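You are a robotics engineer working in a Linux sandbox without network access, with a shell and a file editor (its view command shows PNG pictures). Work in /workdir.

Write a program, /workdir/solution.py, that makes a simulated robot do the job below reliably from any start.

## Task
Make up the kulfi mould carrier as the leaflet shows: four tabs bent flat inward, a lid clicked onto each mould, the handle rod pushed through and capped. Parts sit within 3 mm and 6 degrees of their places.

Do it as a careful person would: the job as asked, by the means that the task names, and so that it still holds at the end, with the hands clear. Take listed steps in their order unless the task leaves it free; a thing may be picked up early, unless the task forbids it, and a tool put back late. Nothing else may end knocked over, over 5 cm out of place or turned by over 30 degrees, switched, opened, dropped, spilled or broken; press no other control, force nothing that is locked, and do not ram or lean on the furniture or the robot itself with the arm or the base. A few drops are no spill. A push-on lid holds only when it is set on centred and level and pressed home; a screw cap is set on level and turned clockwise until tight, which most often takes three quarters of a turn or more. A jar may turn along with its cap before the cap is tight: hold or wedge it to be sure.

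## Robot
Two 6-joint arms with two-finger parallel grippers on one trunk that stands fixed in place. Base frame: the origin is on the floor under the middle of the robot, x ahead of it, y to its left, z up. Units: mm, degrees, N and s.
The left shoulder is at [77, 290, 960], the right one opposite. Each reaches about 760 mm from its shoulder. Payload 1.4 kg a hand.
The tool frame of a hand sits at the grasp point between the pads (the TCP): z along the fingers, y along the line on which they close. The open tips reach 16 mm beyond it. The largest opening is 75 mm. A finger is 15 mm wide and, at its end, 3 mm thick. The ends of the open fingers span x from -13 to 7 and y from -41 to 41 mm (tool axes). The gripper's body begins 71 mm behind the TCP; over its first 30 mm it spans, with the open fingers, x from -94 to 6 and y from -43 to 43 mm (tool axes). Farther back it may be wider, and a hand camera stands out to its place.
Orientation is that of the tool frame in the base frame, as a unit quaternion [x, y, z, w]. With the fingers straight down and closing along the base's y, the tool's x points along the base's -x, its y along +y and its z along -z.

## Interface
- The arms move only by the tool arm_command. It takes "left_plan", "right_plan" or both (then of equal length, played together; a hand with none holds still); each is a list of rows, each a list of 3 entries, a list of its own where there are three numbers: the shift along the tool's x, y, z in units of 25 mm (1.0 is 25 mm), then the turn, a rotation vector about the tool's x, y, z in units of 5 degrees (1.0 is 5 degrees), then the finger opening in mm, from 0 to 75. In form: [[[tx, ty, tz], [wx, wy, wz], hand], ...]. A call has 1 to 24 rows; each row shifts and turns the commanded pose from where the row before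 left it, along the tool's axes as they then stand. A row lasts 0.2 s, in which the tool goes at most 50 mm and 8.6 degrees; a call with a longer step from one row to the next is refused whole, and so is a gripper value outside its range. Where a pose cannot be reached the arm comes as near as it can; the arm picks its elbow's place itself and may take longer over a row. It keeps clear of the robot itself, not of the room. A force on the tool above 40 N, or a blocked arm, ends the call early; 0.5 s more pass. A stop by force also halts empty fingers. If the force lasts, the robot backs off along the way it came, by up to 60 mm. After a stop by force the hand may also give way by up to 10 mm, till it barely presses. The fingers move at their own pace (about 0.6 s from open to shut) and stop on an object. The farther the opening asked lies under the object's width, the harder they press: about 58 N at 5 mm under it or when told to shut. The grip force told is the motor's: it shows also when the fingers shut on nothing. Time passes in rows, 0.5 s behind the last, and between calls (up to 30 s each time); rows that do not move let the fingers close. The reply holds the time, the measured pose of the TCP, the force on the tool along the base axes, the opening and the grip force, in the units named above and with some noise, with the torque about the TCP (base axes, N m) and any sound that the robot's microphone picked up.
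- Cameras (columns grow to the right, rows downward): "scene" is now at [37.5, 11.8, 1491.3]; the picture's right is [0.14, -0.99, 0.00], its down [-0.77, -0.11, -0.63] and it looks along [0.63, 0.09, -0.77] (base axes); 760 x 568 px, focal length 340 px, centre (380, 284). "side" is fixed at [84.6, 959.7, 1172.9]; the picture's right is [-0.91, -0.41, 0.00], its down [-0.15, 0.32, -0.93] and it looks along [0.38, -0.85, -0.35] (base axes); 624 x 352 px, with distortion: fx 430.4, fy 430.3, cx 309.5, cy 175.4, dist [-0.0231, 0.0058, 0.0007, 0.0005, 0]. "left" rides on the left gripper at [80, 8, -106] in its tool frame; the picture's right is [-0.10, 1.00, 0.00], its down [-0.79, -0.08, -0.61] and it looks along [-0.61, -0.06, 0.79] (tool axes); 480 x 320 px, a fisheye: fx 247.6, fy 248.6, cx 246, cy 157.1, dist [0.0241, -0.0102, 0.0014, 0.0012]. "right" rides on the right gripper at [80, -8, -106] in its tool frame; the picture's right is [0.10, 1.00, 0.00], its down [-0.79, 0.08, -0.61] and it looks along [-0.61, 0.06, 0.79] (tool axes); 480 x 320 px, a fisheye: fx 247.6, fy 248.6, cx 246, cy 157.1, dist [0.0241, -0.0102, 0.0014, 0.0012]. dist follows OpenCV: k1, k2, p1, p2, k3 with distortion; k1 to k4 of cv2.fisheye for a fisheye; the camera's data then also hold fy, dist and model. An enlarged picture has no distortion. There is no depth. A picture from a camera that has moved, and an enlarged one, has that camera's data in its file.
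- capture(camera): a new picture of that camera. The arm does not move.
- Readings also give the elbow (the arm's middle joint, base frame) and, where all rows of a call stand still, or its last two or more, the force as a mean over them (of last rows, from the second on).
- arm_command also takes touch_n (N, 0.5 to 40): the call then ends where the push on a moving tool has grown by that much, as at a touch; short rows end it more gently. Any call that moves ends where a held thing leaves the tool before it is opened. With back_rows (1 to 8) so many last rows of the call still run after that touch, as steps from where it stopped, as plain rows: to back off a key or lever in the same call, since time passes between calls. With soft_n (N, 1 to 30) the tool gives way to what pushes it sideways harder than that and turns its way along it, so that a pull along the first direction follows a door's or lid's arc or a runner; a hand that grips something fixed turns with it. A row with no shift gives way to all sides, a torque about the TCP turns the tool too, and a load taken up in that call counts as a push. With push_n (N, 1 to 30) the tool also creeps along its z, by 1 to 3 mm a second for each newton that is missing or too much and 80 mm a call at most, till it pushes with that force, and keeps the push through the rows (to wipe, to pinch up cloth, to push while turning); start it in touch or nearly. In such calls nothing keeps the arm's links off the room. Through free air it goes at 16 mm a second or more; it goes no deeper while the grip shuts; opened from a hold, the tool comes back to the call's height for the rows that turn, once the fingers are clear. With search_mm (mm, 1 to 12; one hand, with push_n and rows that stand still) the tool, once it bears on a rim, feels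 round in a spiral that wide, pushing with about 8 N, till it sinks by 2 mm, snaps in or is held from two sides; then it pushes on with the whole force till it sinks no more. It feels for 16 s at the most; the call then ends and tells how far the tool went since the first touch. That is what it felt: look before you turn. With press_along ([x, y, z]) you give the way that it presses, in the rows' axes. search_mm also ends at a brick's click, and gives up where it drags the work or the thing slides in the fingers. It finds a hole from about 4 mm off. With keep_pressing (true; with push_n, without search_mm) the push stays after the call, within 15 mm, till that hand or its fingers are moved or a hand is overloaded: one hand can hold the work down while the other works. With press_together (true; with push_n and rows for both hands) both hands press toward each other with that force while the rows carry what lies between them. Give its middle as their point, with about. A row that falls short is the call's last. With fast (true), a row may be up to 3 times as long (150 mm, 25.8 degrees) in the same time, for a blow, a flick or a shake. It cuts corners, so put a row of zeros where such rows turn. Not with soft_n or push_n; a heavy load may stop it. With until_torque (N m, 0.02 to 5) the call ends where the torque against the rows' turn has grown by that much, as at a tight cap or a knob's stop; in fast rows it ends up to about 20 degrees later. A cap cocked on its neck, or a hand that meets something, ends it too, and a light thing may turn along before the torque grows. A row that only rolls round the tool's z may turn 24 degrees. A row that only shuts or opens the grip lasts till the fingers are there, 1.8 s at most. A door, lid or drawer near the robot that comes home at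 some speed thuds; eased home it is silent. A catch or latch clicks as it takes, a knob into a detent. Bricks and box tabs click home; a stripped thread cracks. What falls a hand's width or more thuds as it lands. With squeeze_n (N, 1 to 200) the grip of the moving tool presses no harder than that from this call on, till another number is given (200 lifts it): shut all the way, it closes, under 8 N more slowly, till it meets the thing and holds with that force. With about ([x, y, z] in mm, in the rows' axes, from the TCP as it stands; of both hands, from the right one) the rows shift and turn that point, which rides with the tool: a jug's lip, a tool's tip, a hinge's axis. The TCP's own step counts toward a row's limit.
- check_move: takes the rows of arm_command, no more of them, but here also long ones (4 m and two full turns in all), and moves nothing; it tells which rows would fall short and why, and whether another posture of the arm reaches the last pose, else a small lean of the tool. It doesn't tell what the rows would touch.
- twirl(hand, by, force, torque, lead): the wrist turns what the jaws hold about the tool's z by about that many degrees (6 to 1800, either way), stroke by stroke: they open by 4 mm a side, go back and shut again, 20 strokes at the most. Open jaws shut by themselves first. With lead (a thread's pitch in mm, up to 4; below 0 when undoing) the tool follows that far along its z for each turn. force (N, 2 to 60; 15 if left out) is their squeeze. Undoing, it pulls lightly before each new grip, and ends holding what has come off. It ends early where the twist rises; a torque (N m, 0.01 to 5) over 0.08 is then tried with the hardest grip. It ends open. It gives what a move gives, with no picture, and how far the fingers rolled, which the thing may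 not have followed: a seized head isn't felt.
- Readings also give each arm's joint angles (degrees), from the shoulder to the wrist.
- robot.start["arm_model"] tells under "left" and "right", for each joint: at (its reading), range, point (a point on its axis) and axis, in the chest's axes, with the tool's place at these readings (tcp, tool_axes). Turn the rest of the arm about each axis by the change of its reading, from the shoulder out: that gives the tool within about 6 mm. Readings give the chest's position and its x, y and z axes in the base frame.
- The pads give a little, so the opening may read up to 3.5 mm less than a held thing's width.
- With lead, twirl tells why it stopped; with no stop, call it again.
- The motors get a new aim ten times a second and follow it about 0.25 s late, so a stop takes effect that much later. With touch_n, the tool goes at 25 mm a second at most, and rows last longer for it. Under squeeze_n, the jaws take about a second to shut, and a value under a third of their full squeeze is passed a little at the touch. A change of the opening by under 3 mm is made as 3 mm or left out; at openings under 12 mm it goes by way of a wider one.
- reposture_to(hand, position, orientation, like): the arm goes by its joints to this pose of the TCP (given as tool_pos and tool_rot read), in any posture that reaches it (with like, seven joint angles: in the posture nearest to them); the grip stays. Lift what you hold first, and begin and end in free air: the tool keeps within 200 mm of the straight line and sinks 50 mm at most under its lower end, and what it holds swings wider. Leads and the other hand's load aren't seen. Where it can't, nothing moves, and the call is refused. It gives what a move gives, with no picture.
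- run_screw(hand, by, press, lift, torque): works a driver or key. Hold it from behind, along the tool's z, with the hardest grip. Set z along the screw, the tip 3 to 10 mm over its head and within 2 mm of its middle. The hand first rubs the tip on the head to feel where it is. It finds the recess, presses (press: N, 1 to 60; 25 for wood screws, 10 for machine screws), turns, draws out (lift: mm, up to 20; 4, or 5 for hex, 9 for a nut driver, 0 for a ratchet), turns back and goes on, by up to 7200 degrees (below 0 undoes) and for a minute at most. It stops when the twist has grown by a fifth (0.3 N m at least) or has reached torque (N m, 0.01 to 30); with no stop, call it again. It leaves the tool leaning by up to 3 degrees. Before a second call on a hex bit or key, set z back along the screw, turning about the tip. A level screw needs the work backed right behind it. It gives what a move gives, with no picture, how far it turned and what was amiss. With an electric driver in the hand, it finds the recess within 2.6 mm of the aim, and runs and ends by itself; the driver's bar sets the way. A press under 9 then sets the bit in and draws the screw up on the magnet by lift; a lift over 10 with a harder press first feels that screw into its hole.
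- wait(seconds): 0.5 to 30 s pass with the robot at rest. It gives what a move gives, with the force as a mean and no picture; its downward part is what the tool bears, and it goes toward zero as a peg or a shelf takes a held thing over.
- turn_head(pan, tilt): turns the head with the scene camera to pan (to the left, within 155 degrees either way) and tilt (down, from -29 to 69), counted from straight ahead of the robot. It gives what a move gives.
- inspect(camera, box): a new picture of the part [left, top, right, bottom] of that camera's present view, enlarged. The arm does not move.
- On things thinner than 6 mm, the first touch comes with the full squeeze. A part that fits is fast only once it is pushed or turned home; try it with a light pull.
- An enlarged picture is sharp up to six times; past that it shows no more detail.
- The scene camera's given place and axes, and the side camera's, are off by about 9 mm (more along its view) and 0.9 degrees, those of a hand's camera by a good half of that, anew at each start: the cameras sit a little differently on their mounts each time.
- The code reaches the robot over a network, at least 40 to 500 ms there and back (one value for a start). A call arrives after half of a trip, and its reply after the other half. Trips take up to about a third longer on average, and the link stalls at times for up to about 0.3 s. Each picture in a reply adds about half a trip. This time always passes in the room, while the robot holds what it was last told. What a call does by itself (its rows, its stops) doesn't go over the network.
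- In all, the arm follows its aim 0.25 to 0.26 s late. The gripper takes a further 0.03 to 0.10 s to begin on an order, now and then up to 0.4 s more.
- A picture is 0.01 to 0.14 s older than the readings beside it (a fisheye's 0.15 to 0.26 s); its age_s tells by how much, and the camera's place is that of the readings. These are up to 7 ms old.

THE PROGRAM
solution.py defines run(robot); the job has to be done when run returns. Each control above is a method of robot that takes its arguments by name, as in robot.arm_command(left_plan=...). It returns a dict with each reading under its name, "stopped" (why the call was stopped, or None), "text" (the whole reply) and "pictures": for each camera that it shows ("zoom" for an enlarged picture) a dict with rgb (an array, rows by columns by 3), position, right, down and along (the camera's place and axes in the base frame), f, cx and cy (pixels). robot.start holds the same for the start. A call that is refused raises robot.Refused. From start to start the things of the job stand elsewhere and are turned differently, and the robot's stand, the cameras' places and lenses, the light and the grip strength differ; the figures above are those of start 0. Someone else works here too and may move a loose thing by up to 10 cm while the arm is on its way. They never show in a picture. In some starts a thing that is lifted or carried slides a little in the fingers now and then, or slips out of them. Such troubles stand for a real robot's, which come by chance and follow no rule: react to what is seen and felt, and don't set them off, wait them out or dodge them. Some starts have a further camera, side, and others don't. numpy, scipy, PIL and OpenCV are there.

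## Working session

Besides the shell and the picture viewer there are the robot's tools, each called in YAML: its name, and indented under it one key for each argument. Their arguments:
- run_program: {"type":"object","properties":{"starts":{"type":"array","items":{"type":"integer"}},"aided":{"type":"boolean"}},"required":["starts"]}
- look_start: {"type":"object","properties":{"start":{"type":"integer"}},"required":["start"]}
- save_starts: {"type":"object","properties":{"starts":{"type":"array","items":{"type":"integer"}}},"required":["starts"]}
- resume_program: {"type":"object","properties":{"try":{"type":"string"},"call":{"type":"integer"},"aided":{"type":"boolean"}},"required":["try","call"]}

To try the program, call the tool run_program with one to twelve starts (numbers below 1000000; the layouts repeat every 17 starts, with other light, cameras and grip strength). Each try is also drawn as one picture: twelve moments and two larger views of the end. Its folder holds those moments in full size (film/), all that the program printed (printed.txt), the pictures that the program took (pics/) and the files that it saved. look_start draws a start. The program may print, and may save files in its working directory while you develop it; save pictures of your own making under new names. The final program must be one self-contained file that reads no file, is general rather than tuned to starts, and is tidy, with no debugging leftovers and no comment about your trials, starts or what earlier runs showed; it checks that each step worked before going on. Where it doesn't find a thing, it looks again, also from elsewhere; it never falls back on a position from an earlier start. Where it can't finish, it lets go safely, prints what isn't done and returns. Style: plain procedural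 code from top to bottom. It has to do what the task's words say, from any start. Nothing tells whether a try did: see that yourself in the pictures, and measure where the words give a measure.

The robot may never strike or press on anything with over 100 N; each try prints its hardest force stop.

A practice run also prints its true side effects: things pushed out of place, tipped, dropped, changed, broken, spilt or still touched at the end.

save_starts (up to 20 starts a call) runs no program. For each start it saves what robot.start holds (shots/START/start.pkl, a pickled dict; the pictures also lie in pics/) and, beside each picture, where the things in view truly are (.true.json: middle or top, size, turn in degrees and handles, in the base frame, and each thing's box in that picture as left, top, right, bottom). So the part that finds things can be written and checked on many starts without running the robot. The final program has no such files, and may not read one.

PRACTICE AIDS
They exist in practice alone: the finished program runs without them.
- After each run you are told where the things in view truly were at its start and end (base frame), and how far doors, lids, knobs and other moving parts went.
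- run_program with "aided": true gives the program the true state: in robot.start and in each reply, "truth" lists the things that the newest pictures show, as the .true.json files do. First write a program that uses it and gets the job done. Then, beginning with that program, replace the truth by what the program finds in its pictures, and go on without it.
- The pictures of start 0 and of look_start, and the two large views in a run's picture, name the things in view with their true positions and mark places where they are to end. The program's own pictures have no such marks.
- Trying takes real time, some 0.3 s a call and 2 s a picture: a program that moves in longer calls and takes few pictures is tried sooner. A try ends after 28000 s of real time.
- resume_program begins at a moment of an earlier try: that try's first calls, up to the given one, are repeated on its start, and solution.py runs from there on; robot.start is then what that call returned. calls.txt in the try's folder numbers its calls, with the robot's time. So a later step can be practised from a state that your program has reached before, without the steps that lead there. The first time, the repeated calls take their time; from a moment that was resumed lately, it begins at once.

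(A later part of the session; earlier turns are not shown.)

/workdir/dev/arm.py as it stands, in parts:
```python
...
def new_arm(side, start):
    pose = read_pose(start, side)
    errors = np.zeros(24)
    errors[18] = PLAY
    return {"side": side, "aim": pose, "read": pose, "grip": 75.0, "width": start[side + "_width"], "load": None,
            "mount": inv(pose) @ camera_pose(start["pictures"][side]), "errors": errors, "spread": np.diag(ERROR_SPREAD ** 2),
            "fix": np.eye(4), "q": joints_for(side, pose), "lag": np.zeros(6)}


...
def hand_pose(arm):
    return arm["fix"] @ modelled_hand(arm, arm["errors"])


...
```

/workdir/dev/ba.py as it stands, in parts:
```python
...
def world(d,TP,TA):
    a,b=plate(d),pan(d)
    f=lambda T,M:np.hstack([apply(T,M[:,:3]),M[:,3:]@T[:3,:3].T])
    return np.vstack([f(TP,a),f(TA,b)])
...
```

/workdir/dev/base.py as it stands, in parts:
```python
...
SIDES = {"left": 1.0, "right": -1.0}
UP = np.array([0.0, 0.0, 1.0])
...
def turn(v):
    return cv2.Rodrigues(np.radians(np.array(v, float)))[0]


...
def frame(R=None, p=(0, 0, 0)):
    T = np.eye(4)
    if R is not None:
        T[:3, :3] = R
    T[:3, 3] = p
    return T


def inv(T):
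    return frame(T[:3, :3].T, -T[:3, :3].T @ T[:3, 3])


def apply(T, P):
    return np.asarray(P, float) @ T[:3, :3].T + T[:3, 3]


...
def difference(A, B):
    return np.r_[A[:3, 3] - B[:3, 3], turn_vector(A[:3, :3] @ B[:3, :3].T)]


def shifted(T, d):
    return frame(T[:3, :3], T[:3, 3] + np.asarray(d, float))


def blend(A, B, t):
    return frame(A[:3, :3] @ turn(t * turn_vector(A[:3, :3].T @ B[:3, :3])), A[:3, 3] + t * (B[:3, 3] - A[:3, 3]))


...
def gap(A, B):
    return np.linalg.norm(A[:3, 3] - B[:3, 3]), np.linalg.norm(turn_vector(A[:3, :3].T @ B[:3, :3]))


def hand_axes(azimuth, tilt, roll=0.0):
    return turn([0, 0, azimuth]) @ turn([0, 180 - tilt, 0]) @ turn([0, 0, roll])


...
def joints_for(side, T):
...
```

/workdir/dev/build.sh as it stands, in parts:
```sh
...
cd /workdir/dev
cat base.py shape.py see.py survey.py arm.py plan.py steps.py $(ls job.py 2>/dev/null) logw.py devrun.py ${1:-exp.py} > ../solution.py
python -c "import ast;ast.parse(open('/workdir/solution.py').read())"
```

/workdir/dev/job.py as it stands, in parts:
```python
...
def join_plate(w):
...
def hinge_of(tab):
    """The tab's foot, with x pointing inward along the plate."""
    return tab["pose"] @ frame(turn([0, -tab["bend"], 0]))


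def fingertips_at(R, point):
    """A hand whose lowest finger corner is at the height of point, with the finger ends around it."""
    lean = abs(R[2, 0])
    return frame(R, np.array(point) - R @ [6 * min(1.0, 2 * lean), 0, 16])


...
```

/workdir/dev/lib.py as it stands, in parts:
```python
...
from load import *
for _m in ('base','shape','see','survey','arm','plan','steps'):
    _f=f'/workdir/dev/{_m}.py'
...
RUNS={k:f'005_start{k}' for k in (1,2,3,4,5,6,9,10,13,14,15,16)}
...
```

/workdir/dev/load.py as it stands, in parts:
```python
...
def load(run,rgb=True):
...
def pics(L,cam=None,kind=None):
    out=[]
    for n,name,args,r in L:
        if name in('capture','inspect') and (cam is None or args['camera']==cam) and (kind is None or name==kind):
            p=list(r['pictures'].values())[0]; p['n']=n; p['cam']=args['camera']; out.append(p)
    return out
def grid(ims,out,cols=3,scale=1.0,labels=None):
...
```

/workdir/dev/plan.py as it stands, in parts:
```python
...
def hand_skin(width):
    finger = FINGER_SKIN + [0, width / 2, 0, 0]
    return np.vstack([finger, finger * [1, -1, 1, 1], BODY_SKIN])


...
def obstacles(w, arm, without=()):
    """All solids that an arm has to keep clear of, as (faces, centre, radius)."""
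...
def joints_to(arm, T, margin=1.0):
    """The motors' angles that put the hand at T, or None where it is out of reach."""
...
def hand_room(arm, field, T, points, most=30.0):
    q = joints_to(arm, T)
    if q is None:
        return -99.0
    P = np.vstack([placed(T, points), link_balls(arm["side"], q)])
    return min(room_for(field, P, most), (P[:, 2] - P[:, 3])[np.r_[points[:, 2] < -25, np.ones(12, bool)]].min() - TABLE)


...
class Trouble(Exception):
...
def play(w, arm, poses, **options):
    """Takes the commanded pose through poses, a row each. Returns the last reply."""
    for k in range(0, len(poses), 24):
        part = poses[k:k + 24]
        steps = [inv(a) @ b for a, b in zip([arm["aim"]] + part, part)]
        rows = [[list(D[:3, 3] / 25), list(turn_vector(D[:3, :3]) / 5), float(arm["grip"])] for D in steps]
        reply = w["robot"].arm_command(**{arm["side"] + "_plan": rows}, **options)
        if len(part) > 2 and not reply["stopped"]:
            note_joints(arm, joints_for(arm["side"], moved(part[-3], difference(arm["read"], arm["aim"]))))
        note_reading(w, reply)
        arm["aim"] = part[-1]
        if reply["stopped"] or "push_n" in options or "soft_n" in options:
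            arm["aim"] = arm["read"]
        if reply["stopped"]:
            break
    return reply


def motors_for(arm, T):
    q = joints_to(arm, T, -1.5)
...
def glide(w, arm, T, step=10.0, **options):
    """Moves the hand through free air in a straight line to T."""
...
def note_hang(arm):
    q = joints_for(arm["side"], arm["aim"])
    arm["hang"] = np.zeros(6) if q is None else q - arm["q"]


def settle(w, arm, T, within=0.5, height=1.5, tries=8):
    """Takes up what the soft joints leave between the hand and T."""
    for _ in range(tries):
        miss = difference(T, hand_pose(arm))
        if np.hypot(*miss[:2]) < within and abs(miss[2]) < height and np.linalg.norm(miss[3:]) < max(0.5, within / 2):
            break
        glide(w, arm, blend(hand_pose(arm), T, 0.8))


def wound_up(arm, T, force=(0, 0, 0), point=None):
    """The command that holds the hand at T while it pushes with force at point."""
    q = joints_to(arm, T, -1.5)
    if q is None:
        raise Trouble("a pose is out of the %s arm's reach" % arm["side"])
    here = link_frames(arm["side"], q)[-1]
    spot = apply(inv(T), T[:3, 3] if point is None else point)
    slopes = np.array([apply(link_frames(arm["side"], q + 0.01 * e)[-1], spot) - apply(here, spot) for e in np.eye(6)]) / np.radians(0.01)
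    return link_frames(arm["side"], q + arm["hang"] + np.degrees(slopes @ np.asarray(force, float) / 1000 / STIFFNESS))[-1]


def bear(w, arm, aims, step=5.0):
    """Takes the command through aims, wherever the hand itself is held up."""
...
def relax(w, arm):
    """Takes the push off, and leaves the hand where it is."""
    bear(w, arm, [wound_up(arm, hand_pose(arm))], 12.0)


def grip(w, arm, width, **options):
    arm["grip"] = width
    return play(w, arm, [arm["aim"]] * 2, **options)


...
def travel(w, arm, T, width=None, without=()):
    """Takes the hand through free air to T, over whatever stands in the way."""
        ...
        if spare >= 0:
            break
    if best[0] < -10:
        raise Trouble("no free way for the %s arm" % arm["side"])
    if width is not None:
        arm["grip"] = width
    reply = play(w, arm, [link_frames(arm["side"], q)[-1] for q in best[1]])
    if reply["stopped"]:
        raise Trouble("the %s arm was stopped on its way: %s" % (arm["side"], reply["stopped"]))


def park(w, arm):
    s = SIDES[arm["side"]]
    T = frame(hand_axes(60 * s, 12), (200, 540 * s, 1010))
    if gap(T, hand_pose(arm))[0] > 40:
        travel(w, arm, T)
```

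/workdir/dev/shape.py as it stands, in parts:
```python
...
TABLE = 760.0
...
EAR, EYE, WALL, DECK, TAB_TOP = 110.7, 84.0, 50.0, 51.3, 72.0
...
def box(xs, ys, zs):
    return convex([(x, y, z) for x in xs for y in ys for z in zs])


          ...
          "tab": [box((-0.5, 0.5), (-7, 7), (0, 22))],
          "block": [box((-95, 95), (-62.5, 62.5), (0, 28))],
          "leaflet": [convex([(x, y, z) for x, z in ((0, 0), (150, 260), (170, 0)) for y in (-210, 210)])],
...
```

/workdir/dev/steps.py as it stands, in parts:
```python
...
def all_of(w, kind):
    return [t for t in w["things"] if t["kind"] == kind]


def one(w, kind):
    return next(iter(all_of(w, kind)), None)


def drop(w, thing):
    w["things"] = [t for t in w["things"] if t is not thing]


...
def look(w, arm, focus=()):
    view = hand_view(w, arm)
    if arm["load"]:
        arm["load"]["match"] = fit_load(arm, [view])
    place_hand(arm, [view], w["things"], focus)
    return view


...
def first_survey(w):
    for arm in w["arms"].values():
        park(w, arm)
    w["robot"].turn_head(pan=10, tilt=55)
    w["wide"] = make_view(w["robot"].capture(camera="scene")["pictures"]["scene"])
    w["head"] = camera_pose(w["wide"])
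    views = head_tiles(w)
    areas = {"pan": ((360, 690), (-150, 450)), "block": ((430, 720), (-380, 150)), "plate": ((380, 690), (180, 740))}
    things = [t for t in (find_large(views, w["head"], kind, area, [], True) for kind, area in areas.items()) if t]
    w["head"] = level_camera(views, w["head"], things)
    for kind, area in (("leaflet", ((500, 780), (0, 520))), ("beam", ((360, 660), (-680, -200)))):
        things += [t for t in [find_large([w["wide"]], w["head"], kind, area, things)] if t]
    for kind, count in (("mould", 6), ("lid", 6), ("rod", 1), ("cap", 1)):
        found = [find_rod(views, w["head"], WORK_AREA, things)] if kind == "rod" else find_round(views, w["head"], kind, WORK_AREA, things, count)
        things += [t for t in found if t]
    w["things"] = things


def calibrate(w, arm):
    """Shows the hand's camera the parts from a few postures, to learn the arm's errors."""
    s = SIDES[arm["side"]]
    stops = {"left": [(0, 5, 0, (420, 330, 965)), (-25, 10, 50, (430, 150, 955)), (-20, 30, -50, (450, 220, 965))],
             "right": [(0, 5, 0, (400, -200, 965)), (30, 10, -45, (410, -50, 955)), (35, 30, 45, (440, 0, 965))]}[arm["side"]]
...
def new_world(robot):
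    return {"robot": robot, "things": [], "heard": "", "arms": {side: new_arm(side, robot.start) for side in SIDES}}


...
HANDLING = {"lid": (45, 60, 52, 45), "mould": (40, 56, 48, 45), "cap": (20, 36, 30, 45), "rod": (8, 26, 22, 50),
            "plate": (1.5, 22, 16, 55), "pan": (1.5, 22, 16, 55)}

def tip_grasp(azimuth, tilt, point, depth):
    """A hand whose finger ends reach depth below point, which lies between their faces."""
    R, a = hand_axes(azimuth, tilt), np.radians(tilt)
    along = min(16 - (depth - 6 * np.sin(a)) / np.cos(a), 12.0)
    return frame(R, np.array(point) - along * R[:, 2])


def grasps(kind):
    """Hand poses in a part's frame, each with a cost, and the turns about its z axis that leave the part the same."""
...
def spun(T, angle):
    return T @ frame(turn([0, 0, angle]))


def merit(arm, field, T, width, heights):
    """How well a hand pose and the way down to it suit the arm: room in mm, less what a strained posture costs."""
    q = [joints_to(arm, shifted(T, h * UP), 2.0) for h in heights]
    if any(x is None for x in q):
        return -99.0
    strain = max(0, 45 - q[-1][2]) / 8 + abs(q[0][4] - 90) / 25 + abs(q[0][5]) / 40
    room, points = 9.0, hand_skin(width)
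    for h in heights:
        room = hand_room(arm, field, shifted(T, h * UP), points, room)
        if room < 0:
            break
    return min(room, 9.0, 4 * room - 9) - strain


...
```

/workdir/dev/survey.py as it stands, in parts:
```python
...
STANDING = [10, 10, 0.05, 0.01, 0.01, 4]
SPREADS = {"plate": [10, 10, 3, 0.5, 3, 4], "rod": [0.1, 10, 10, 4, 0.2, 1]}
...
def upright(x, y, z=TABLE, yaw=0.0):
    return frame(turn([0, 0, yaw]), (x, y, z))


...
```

View /workdir/dev/a.png

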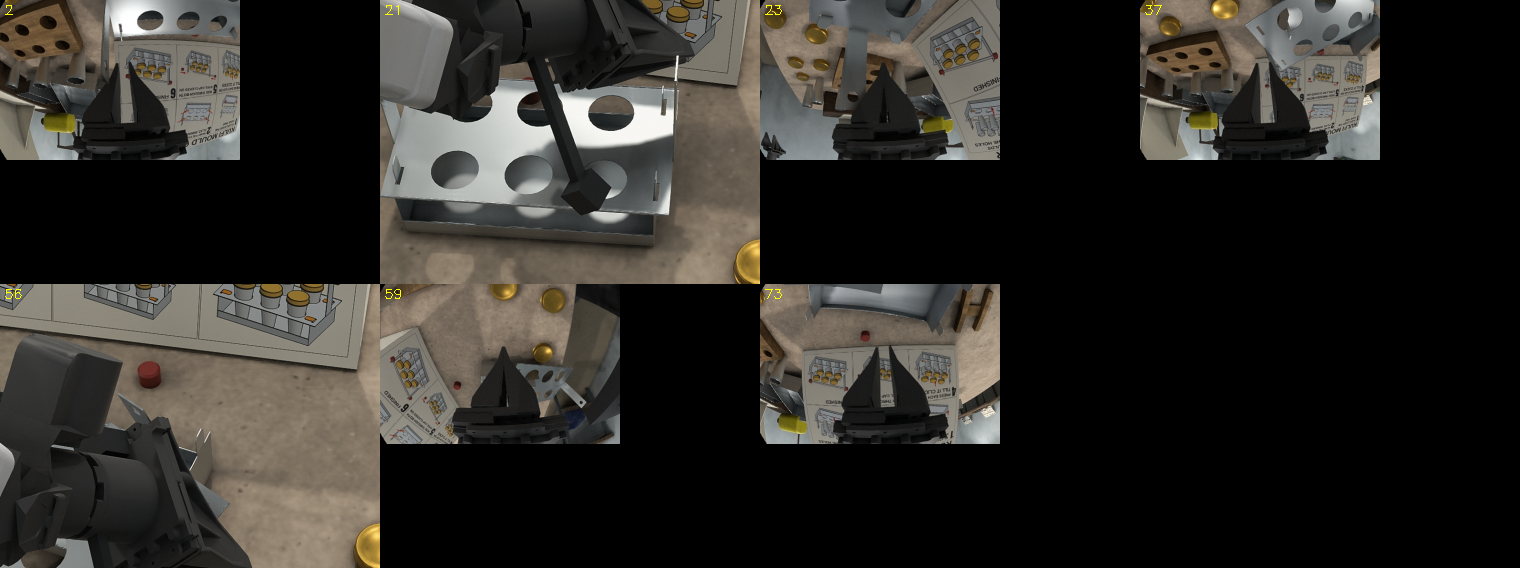

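```bash
cd /workdir/dev; sed -i "s/'plan','steps')/'plan','steps','job')/" lib.py; cat >> lib.py <<'EOF'
def log(*a): pass
def fake_world(things=()):
    st=pickle.load(open('/workdir/shots/0/start.pkl','rb'))
    class R: start=st
    w=new_world(R);w['things']=list(things)
    for side,arm in w['arms'].items():
        s=SIDES[side];arm['q']=joints_for(side,frame(hand_axes(60*s,12),(200,540*s,1010)))
    w['head']=frame(None,(37,11,1491))
    return w
def fake_carrier(x,y,yaw=90):
    w=fake_world([{'kind':'pan','pose':upright(x,y,TABLE,yaw)},{'kind':'plate','pose':upright(x,y,TABLE+DECK,yaw)}])
    join_plate(w);return w
EOF
cat > t19.py <<'EOF'
from lib import *
def G_of(az,tilt,aside):
    R=hand_axes(az,tilt)
    return shifted(fingertips_at(R,(0,0,7)),(0,aside,0))
for x,y in ((400,80),(420,120),(440,160),(460,200),(430,200)):
    w=fake_carrier(x,y);print('spot',x,y)
    for tab in all_of(w,'tab'):
        H=hinge_of(tab);sg=-np.sign(apply(inv(H),one(w,'plate')['pose'][:3,3])[1])
        for side,arm in w['arms'].items():
            field=obstacles(w,arm,[tab]);out=[]
            for az in(-90,90):
                for tilt in range(0,61,5):
                    G=G_of(az,tilt,2*sg)
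                    r=[hand_room(arm,field,shifted(H@G,h*UP),hand_skin(12)) for h in(0,20,50)]+[hand_room(arm,field,H@frame(turn([0,a,0]))@G,hand_skin(1)) for a in(20,40,50)]
                    if min(r[:5])>0: out.append('%d:%.0f/%.0f/%.0f'%(tilt,min(r[:3]),min(r[3:5]),r[5]))
            if out: print(' ',H[:2,3].round(),side,*out)
EOF
python t19.py
```

```text
spot 400 80
  [442. -20.] left 10:5/2/0 15:1/1/0
  [358. -20.] left 30:2/2/1 35:6/2/1 40:6/2/1 45:6/2/1 50:6/2/1 55:6/2/1 60:6/2/1
  [358. -20.] right 30:2/2/-99 35:6/2/-99 40:6/2/1 45:6/2/1 50:6/2/1 55:6/2/1 60:6/2/1
  [442. 180.] left 5:6/2/-99 10:5/2/0 15:1/1/0
  [358. 180.] left 30:2/2/1 35:6/2/1 40:6/2/1 45:6/2/1 50:6/2/1 55:6/2/1 60:6/2/1
  [358. 180.] right 40:6/2/1 45:6/2/1 50:6/2/1 55:6/2/1 60:6/2/1
spot 420 120
  [462.  20.] left 10:5/2/0 15:1/1/0
  [378.  20.] left 30:2/2/1 35:6/2/1 40:6/2/1 45:6/2/1 50:6/2/1 55:6/2/1 60:6/2/1
  [378.  20.] right 40:6/2/-99 45:6/2/-99 50:6/2/1 55:6/2/1 60:6/2/1
  [462. 220.] left 5:6/2/-99 10:5/2/0 15:1/1/0
  [378. 220.] left 30:2/2/1 35:6/2/1 40:6/2/1 45:6/2/1 50:6/2/1 55:6/2/1 60:6/2/1
  [378. 220.] right 60:6/2/1
spot 440 160
  [482.  60.] left 10:5/2/0 15:1/1/0
  [398.  60.] left 30:2/2/1 35:6/2/1 40:6/2/1 45:6/2/1 50:6/2/1 55:6/2/1 60:6/2/1
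  [398.  60.] right 50:6/2/-99 55:6/2/-99 60:6/2/1
  [482. 260.] left 0:6/2/-99 5:6/2/1 10:5/2/0 15:1/1/0
  [398. 260.] left 30:2/2/1 35:6/2/1 40:6/2/1 45:6/2/1 50:6/2/1 55:6/2/1 60:6/2/1
spot 460 200
  [502. 100.] left 10:5/2/0 15:1/1/0
  [418. 100.] left 30:2/2/1 35:6/2/1 40:6/2/1 45:6/2/1 50:6/2/1 55:6/2/1 60:6/2/1
  [418. 100.] right 60:6/2/-99
  [502. 300.] left 0:6/2/-99 5:6/2/1 10:5/2/0 15:1/1/0
  [418. 300.] left 30:2/2/1 35:6/2/1 40:6/2/1 45:6/2/1 50:6/2/1 55:6/2/1 60:6/2/1
spot 430 200
  [472. 100.] left 0:6/2/1 5:6/2/1 10:5/2/0 15:1/1/0
  [388. 100.] left 30:2/2/1 35:6/2/1 40:6/2/1 45:6/2/1 50:6/2/1 55:6/2/1 60:6/2/-99
  [388. 100.] right 60:6/2/-99
  [472. 300.] left 0:6/2/1 5:6/2/1 10:5/2/0 15:1/1/0
  [388. 300.] left 30:2/2/1 35:6/2/1 40:6/2/1 45:6/2/1 50:6/2/1 55:6/2/1 60:6/2/1
```

```bash
cd /workdir/dev; cat > t19.py <<'EOF'
from lib import *
def G_of(az,tilt,aside):
    R=hand_axes(az,tilt)
    return shifted(fingertips_at(R,(0,0,9.5)),(0,aside,0))
for x,y in ((420,20),(440,80),(500,47),(515,152),(460,200)):
    w=fake_carrier(x,y);print('spot',x,y)
    for tab in all_of(w,'tab'):
        H=hinge_of(tab);sg=-np.sign(apply(inv(H),one(w,'plate')['pose'][:3,3])[1])
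        for side,arm in w['arms'].items():
            field=obstacles(w,arm,[tab]);out=[]
            for az in(-90,90):
                for tilt in range(0,61,10):
                    G=G_of(az,tilt,1*sg);A=lambda a:H@frame(turn([0,a,0]))@G
                    S=shifted(A(25),-6.8*H[:3,0]);sk=hand_skin(16);sk=sk[sk[:,2]<-10]
                    r=[hand_room(arm,field,shifted(S,h*UP),sk) for h in(0,20,50)]+[hand_room(arm,field,A(a),hand_skin(1)) for a in(25,45,55)]
                    if min(r[:5])>0: out.append('%d:%.0f/%.0f/%.0f'%(tilt,min(r[:3]),min(r[3:5]),r[5]))
            if out: print(' ',H[:2,3].round(),side,*out)
EOF
python t19.py
```

```text
spot 420 20
  [462. -80.] left 10:6/3/1 20:0/3/-5
  [378. -80.] left 0:6/3/2 10:8/3/1 20:10/3/1 30:14/3/2 40:18/3/2 50:16/3/2 60:12/3/2
  [378. -80.] right 20:10/3/-99 30:14/3/-99 40:18/3/2 50:16/3/2 60:12/3/2
  [462. 120.] left 20:0/3/-99
  [462. 120.] right 10:6/3/1 20:0/3/-6
  [378. 120.] left 20:10/3/-99 30:14/3/2 40:18/3/2 50:16/3/2 60:12/3/2
  [378. 120.] right 0:3/3/1 10:8/3/1 20:10/3/1 30:14/3/2 40:18/3/2 50:16/3/2 60:12/3/2
spot 440 80
  [482. -20.] left 0:20/3/2 10:6/3/1 20:0/3/-1
  [398. -20.] left 0:6/3/2 10:8/3/1 20:10/3/1 30:14/3/2 40:18/3/2 50:16/3/2 60:12/3/2
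  [398. -20.] right 40:18/3/-99 50:16/3/2 60:12/3/2
  [482. 180.] left 20:0/3/1
  [398. 180.] left 10:8/3/-99 20:10/3/1 30:14/3/2 40:18/3/2 50:16/3/2 60:12/3/2
  [398. 180.] right 10:8/3/-6 20:10/3/1 30:14/3/2 40:18/3/2 50:16/3/2 60:12/3/2
spot 500 47
  [542. -53.] left 20:0/3/-2
  [458. -53.] left 0:6/3/2 10:8/3/1 20:10/3/1 30:14/3/2 40:18/3/2 50:16/3/2 60:12/3/2
  [458. -53.] right 40:18/3/2 50:16/3/2 60:12/3/2
  [458. 147.] left 20:10/3/-99 30:14/3/2 40:18/3/2 50:16/3/2 60:12/3/2
  [458. 147.] right 20:10/3/1 30:14/3/2 40:18/3/2 50:16/3/2 60:12/3/2
spot 515 152
  [557.  52.] left 20:0/3/1
  [473.  52.] left 0:6/3/2 10:8/3/1 20:10/3/1 30:14/3/2 40:18/3/2 50:16/3/2 60:12/3/2
  [473.  52.] right 60:12/3/2
  [557. 252.] left 20:0/3/1
  [473. 252.] left 10:8/3/1 20:10/3/1 30:14/3/2 40:18/3/2 50:16/3/2 60:12/3/2
  [473. 252.] right 50:16/3/2 60:12/3/2
spot 460 200
  [502. 100.] left 0:20/3/2 10:6/3/1 20:0/3/1
  [418. 100.] left 0:6/3/2 10:8/3/1 20:10/3/1 30:14/3/2 40:18/3/2 50:16/3/2 60:12/3/-99
  [502. 300.] left 10:6/3/1 20:0/3/1
  [418. 300.] left 0:3/3/2 10:8/3/1 20:10/3/1 30:14/3/2 40:18/3/2 50:16/3/2 60:12/3/2
```

```bash
cd /workdir/dev; cat > t20.py <<'EOF'
from lib import *
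W=pickle.load(open('world.pkl','rb'));print(type(W),list(W)[:12],type(W[1]),len(W[1]))
ims=[]
for k in (1,2,4,6,10,14):
    L=load(RUNS[k]);P=pics(L,'scene','inspect')
    ims.append(P[2]['rgb'] if k!=4 else P[1]['rgb'])
grid(ims,'a.png',3,0.75)
EOF
python t20.py
```

```text
<class 'dict'> [1, 2, 3, 4, 5, 6, 9, 10, 13, 14, 15, 16] <class 'tuple'> 3
```

View /workdir/dev/a.png

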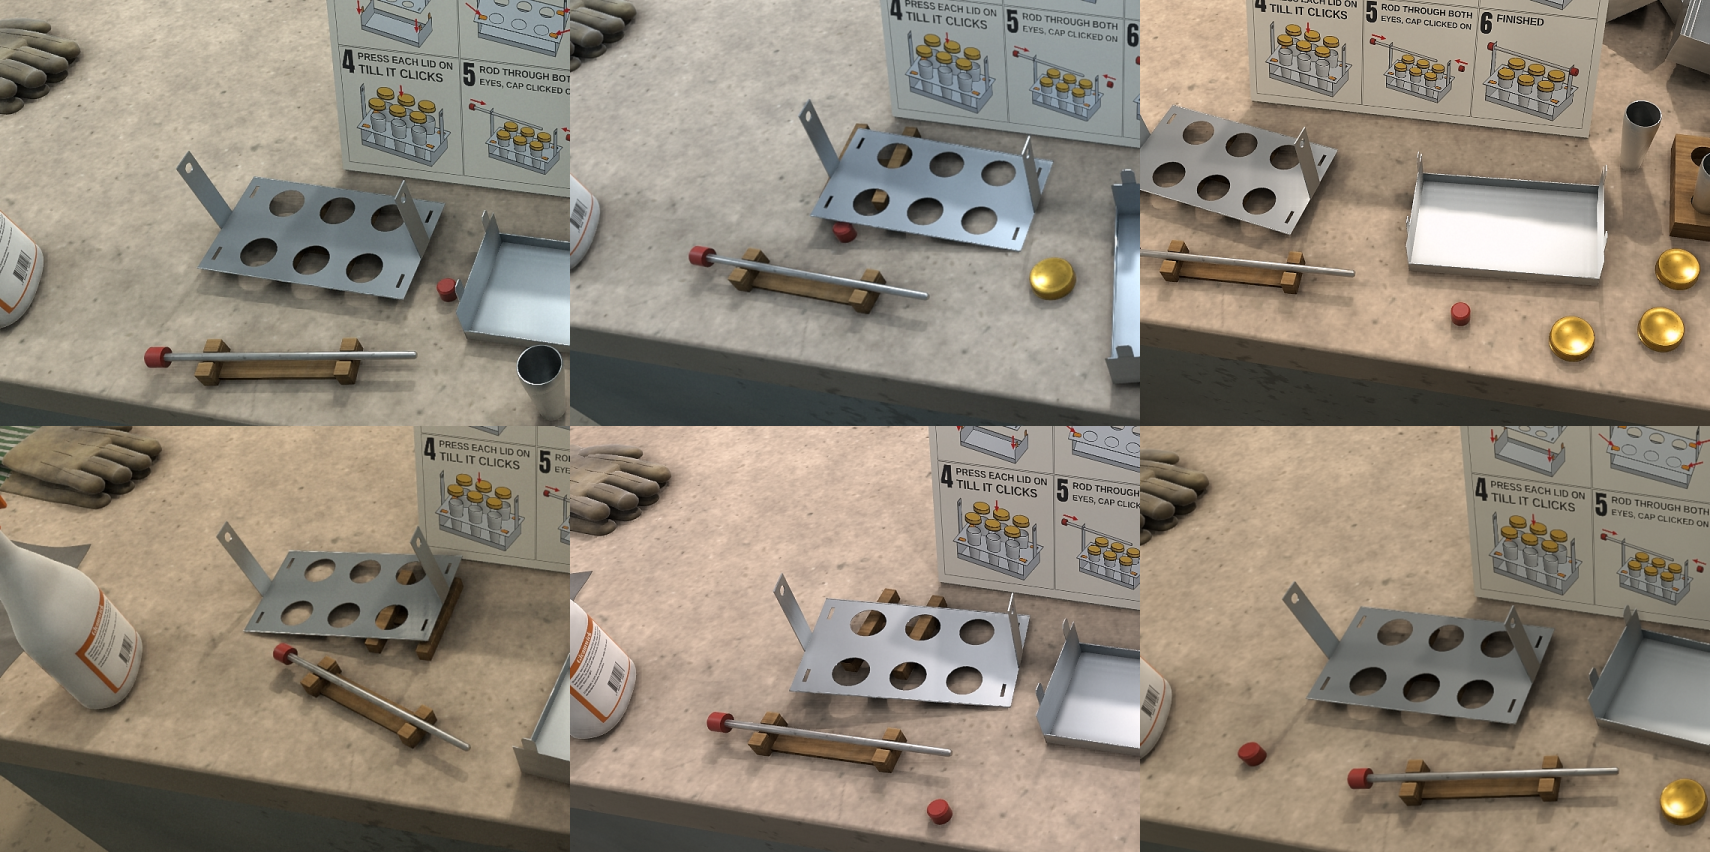

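```bash
cd /workdir/dev; python - <<'EOF'
s=open('plan.py').read()
a=s.index('def settle'); b=s.index('def wound_up')
s=s[:a]+'''def arrive(w, arm, T, within=0.7, height=1.5, step=10.0):
    """Glides to T and takes up what the soft joints leave. Backs off if something is in the way."""
    before, sag = arm["aim"], difference(arm["aim"], arm["read"])[:3]
    for attempt in range(9):
        miss = difference(T, hand_pose(arm))
        if np.hypot(*miss[:2]) < within and abs(miss[2]) < height and np.linalg.norm(miss[3:]) < max(0.5, within / 2):
            return
        reply = glide(w, arm, blend(hand_pose(arm), T, 0.8) if attempt else T, step)
        if reply["stopped"] or np.linalg.norm(difference(arm["aim"], arm["read"])[:3] - sag) > 13:
            break
    if reply["stopped"] or gap(T, hand_pose(arm))[0] > 3 + height:
        bear(w, arm, [before], 10.0)
        raise Trouble("something is in the way of the %s hand" % arm["side"])


'''+s[b:]
s=s.replace('''            "fix": np.eye(4),''','''            "fix": np.eye(4),''')
s=s.replace('''        if reply["stopped"]:
            break
    return reply
''','''        if reply["stopped"]:
            break
    if arm["load"] and arm["grip"] == 0 and "left the" in str(reply["stopped"]):
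        log("STOPPED", reply["stopped"])
    return reply
''')
s=s.replace('''        raise Trouble("the %s arm was stopped on its way: %s" % (arm["side"], reply["stopped"]))
''','''        raise Trouble("the %s arm was stopped on its way: %s" % (arm["side"], reply["stopped"]))
    note_hang(arm)
''')
open('plan.py','w').write(s)

s=open('shape.py').read()
s=s.replace('''          "block": [box((-95, 95)''','''          "stand": [box((-105, 105), (-60, 60), (0, 16))],
          "cradle": [box((x - 13, x + 13), (-24, 24), (0, 27)) for x in (46, 176)] + [box((46, 176), (-14, 14), (0, 9))],
          "block": [box((-95, 95)''')
open('shape.py','w').write(s)

s=open('steps.py').read()
a=s.index('def merit')
s=s[:a]+'''def strain_of(arm, poses):
    """What the arm's posture at poses costs, in mm of room."""
    q = [joints_to(arm, T, 2.0) for T in poses]
    if any(x is None for x in q):
        return np.inf
    return max(0, 45 - min(x[2] for x in q)) / 8 + abs(q[0][4] - 90) / 25 + abs(q[0][5]) / 40


def merit(arm, field, poses, points, beat=POOR):
    """How well hand poses suit the arm: their room in mm, up to 9, less the strain. POOR if they don't beat beat."""
    strain, room = strain_of(arm, poses), 9.0
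    for T in poses:
        if min(room, 4 * room - 9) - strain <= beat:
            break
        room = hand_room(arm, field, T, points, room)
    score = min(room, 4 * room - 9) - strain
    return score if score > beat and room > 1 else POOR


def above(T, heights):
    return [shifted(T, h * UP) for h in heights]


def best_spin(arm, field, poses, G, spins, width, heights, beat=POOR):
    """The best of poses, turned about their z axes, to reach with the grasp G: (merit, pose)."""
    turned = [spun(P, a) for P in poses for a in spins]
    strains = [strain_of(arm, above(P @ G, heights[::len(heights) - 1])) for P in turned]
    best, points = (POOR, None), hand_skin(width)
    for k in np.argsort(strains):
        if 9 - strains[k] <= max(best[0], beat):
            break
        score = merit(arm, field, above(turned[k] @ G, heights), points, max(best[0], beat))
        if score > best[0]:
            best = (score, turned[k])
    return best


def plan_carry(w, arm, thing, goals, under=()):
    """The best way for an arm to take a thing and set it at one of goals."""
    _, come, leave, hover = HANDLING[thing["kind"]]
    options, spins = grasps(thing["kind"])
    arm["fix"] = np.eye(4)
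    here, there = obstacles(w, arm, [thing]), obstacles(w, arm, [thing, *under])
    heights = (0, 20, 45, 68) if thing["kind"] == "mould" else (0, 15, hover)
    best = {"merit": POOR}
    for G, cost in options:
        if 9 - cost > best["merit"]:
            take, pose = best_spin(arm, here, [thing["pose"]], G, spins, come, (0, 15, hover), best["merit"] + cost)
            put, goal = best_spin(arm, there, goals, G, spins, leave + 2, heights, best["merit"] + cost) if goals and take > POOR else (take, None)
            score = min(take, put) + 0.1 * (take + put - 18) - cost
            if score > best["merit"]:
                best = {"merit": score, "arm": arm, "thing": thing, "pose": pose, "grasp": G, "goal": goal}
    return best


def best_plan(plans):
    return max(plans, key=lambda p: p["merit"], default={"merit": POOR})


def make_room(w, arm):
    """Takes the other arm out of the way."""
    for other in w["arms"].values():
        if other is not arm:
            park(w, other)


def take(w, plan):
    """Looks at a thing from above it, grips it and lifts it a little."""
    arm, thing, G = plan["arm"], plan["thing"], plan["grasp"]
    size, come, _, hover = HANDLING[thing["kind"]]
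    thing["pose"] = plan["pose"]
    make_room(w, arm)
    travel(w, arm, shifted(thing["pose"] @ G, hover * UP), come)
    look(w, arm, [(thing, SPREADS.get(thing["kind"], STANDING))])
    if thing["match"] < 0.5 and thing["seen"] > 8:
        raise Trouble("the %s is not where it was" % thing["kind"])
    T = thing["pose"] @ G
    arrive(w, arm, shifted(T, 22 * UP), 1.5, 4.0)
    arrive(w, arm, T, 1.0, 1.0, 6.0)
    grip(w, arm, 0)
    if abs(arm["width"] - size + 1) > 3.5:
        grip(w, arm, come)
        raise Trouble("the fingers missed the %s" % thing["kind"])
    hold = inv(hand_pose(arm)) @ thing["pose"]
    hold[1, 3] = inv(G)[1, 3]
    drop(w, thing)
    arm["load"], arm["hold"] = thing, hold
    glide(w, arm, shifted(hand_pose(arm), (hover - 5) * UP))


def hand_for(arm, pose):
    return pose @ inv(arm["hold"])


def let_go(w, arm, pose):
    """Opens the fingers on a thing that has come to rest at pose, and rises clear of it."""
    thing = arm["load"]
    thing["pose"], arm["load"] = pose, None
    w["things"].append(thing)
    relax(w, arm)
    grip(w, arm, HANDLING[thing["kind"]][2])
    glide(w, arm, shifted(hand_pose(arm), HANDLING[thing["kind"]][3] * UP))


def set_down(w, arm, goal):
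    """Stands the carried thing on the table."""
    travel(w, arm, shifted(hand_for(arm, goal), 40 * UP))
    look(w, arm)
    T = hand_for(arm, goal)
    arrive(w, arm, shifted(T, 7 * UP), 2.0, 2.5)
    bear(w, arm, [wound_up(arm, shifted(T, -3 * UP), -WEIGHTS.get(arm["load"]["kind"], 0) * UP)], 4)
    log("set down", difference(hand_pose(arm), T))
    let_go(w, arm, shifted(goal, (hand_pose(arm) - T)[:3, 3] * [1, 1, 0]))
'''
s=s.replace('''def tip_grasp(''','''WEIGHTS = {"pan": 2.5, "plate": 1.5}
POOR = -15.0


def tip_grasp(''')
s=s.replace('''        things += [t for t in found if t]
    w["things"] = things
''','''        things += [t for t in found if t]
    for kind, under in (("plate", "stand"), ("rod", "cradle")):
        for t in [t for t in things if t["kind"] == kind]:
            along = t["pose"][:3, 0 if kind == "plate" else 2]
            things.append({"kind": under, "pose": upright(*t["pose"][:2, 3], TABLE, np.degrees(np.arctan2(along[1], along[0])))})
    w["things"] = things
    w["front"] = min(t["pose"][0, 3] for t in things if t["kind"] in ("lid", "cap", "mould", "rod"))
''')
open('steps.py','w').write(s)
s=open('arm.py').read()
s=s.replace('''"lag": np.zeros(6)}''','''"lag": np.zeros(6), "hang": np.zeros(6)}''')
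open('arm.py','w').write(s)
EOF
python - <<'EOF'
import pickle
W=pickle.load(open('/workdir/dev/world.pkl','rb'))
print([type(x) for x in W[1]]);print([t['kind'] for t in W[1][0]] if isinstance(W[1][0],list) else [t['kind'] for t in W[1][1]])
EOF
cat t14.py
```

```text
[<class 'numpy.ndarray'>, <class 'list'>, <class 'numpy.ndarray'>]
['pan', 'block', 'plate', 'leaflet', 'beam', 'mould', 'mould', 'mould', 'mould', 'mould', 'mould', 'lid', 'lid', 'lid', 'lid', 'lid', 'lid', 'rod', 'cap']
from lib import *
import pickle
D=pickle.load(open('world.pkl','rb'));ims=[]
for k in [int(a) for a in sys.argv[1:]] or RUNS:
    C,W,G=D[k];L=load(RUNS[k])
    for s in SIDES:
        t0=time.time()
        arm=new_arm(s,L[0][3]);P=pics(L,s,'capture');Z=pics(L,s,'inspect')
        V=[make_view(p) for p in P];z=make_view(Z[0])
        ok=fit_mount(arm,[z]+V);m=arm['errors'][12:18].copy();out=[]
        for p,v in zip(P,V):
            note_joints(arm,joints_for(s,camera_pose(v)@inv(arm['mount'])));pred=modelled_hand(arm,arm['errors'])
            a=place_hand(arm,[v],W);d=difference(hand_pose(arm),pred);out.append('%.2f/%d %.1fmm %.2f'%(*a,np.linalg.norm(d[:3]),np.linalg.norm(d[3:])))
            ims.append(draw(v,arm['fix']@modelled_camera(arm,arm['errors']),W,W+[hand_body(arm)]))
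        print(k,s[0],ok,m[:3].round(1),arm['errors'][12:15].round(1),out,'%.1fs'%(time.time()-t0))
grid(ims[:8],'a.png',4,0.8)
```

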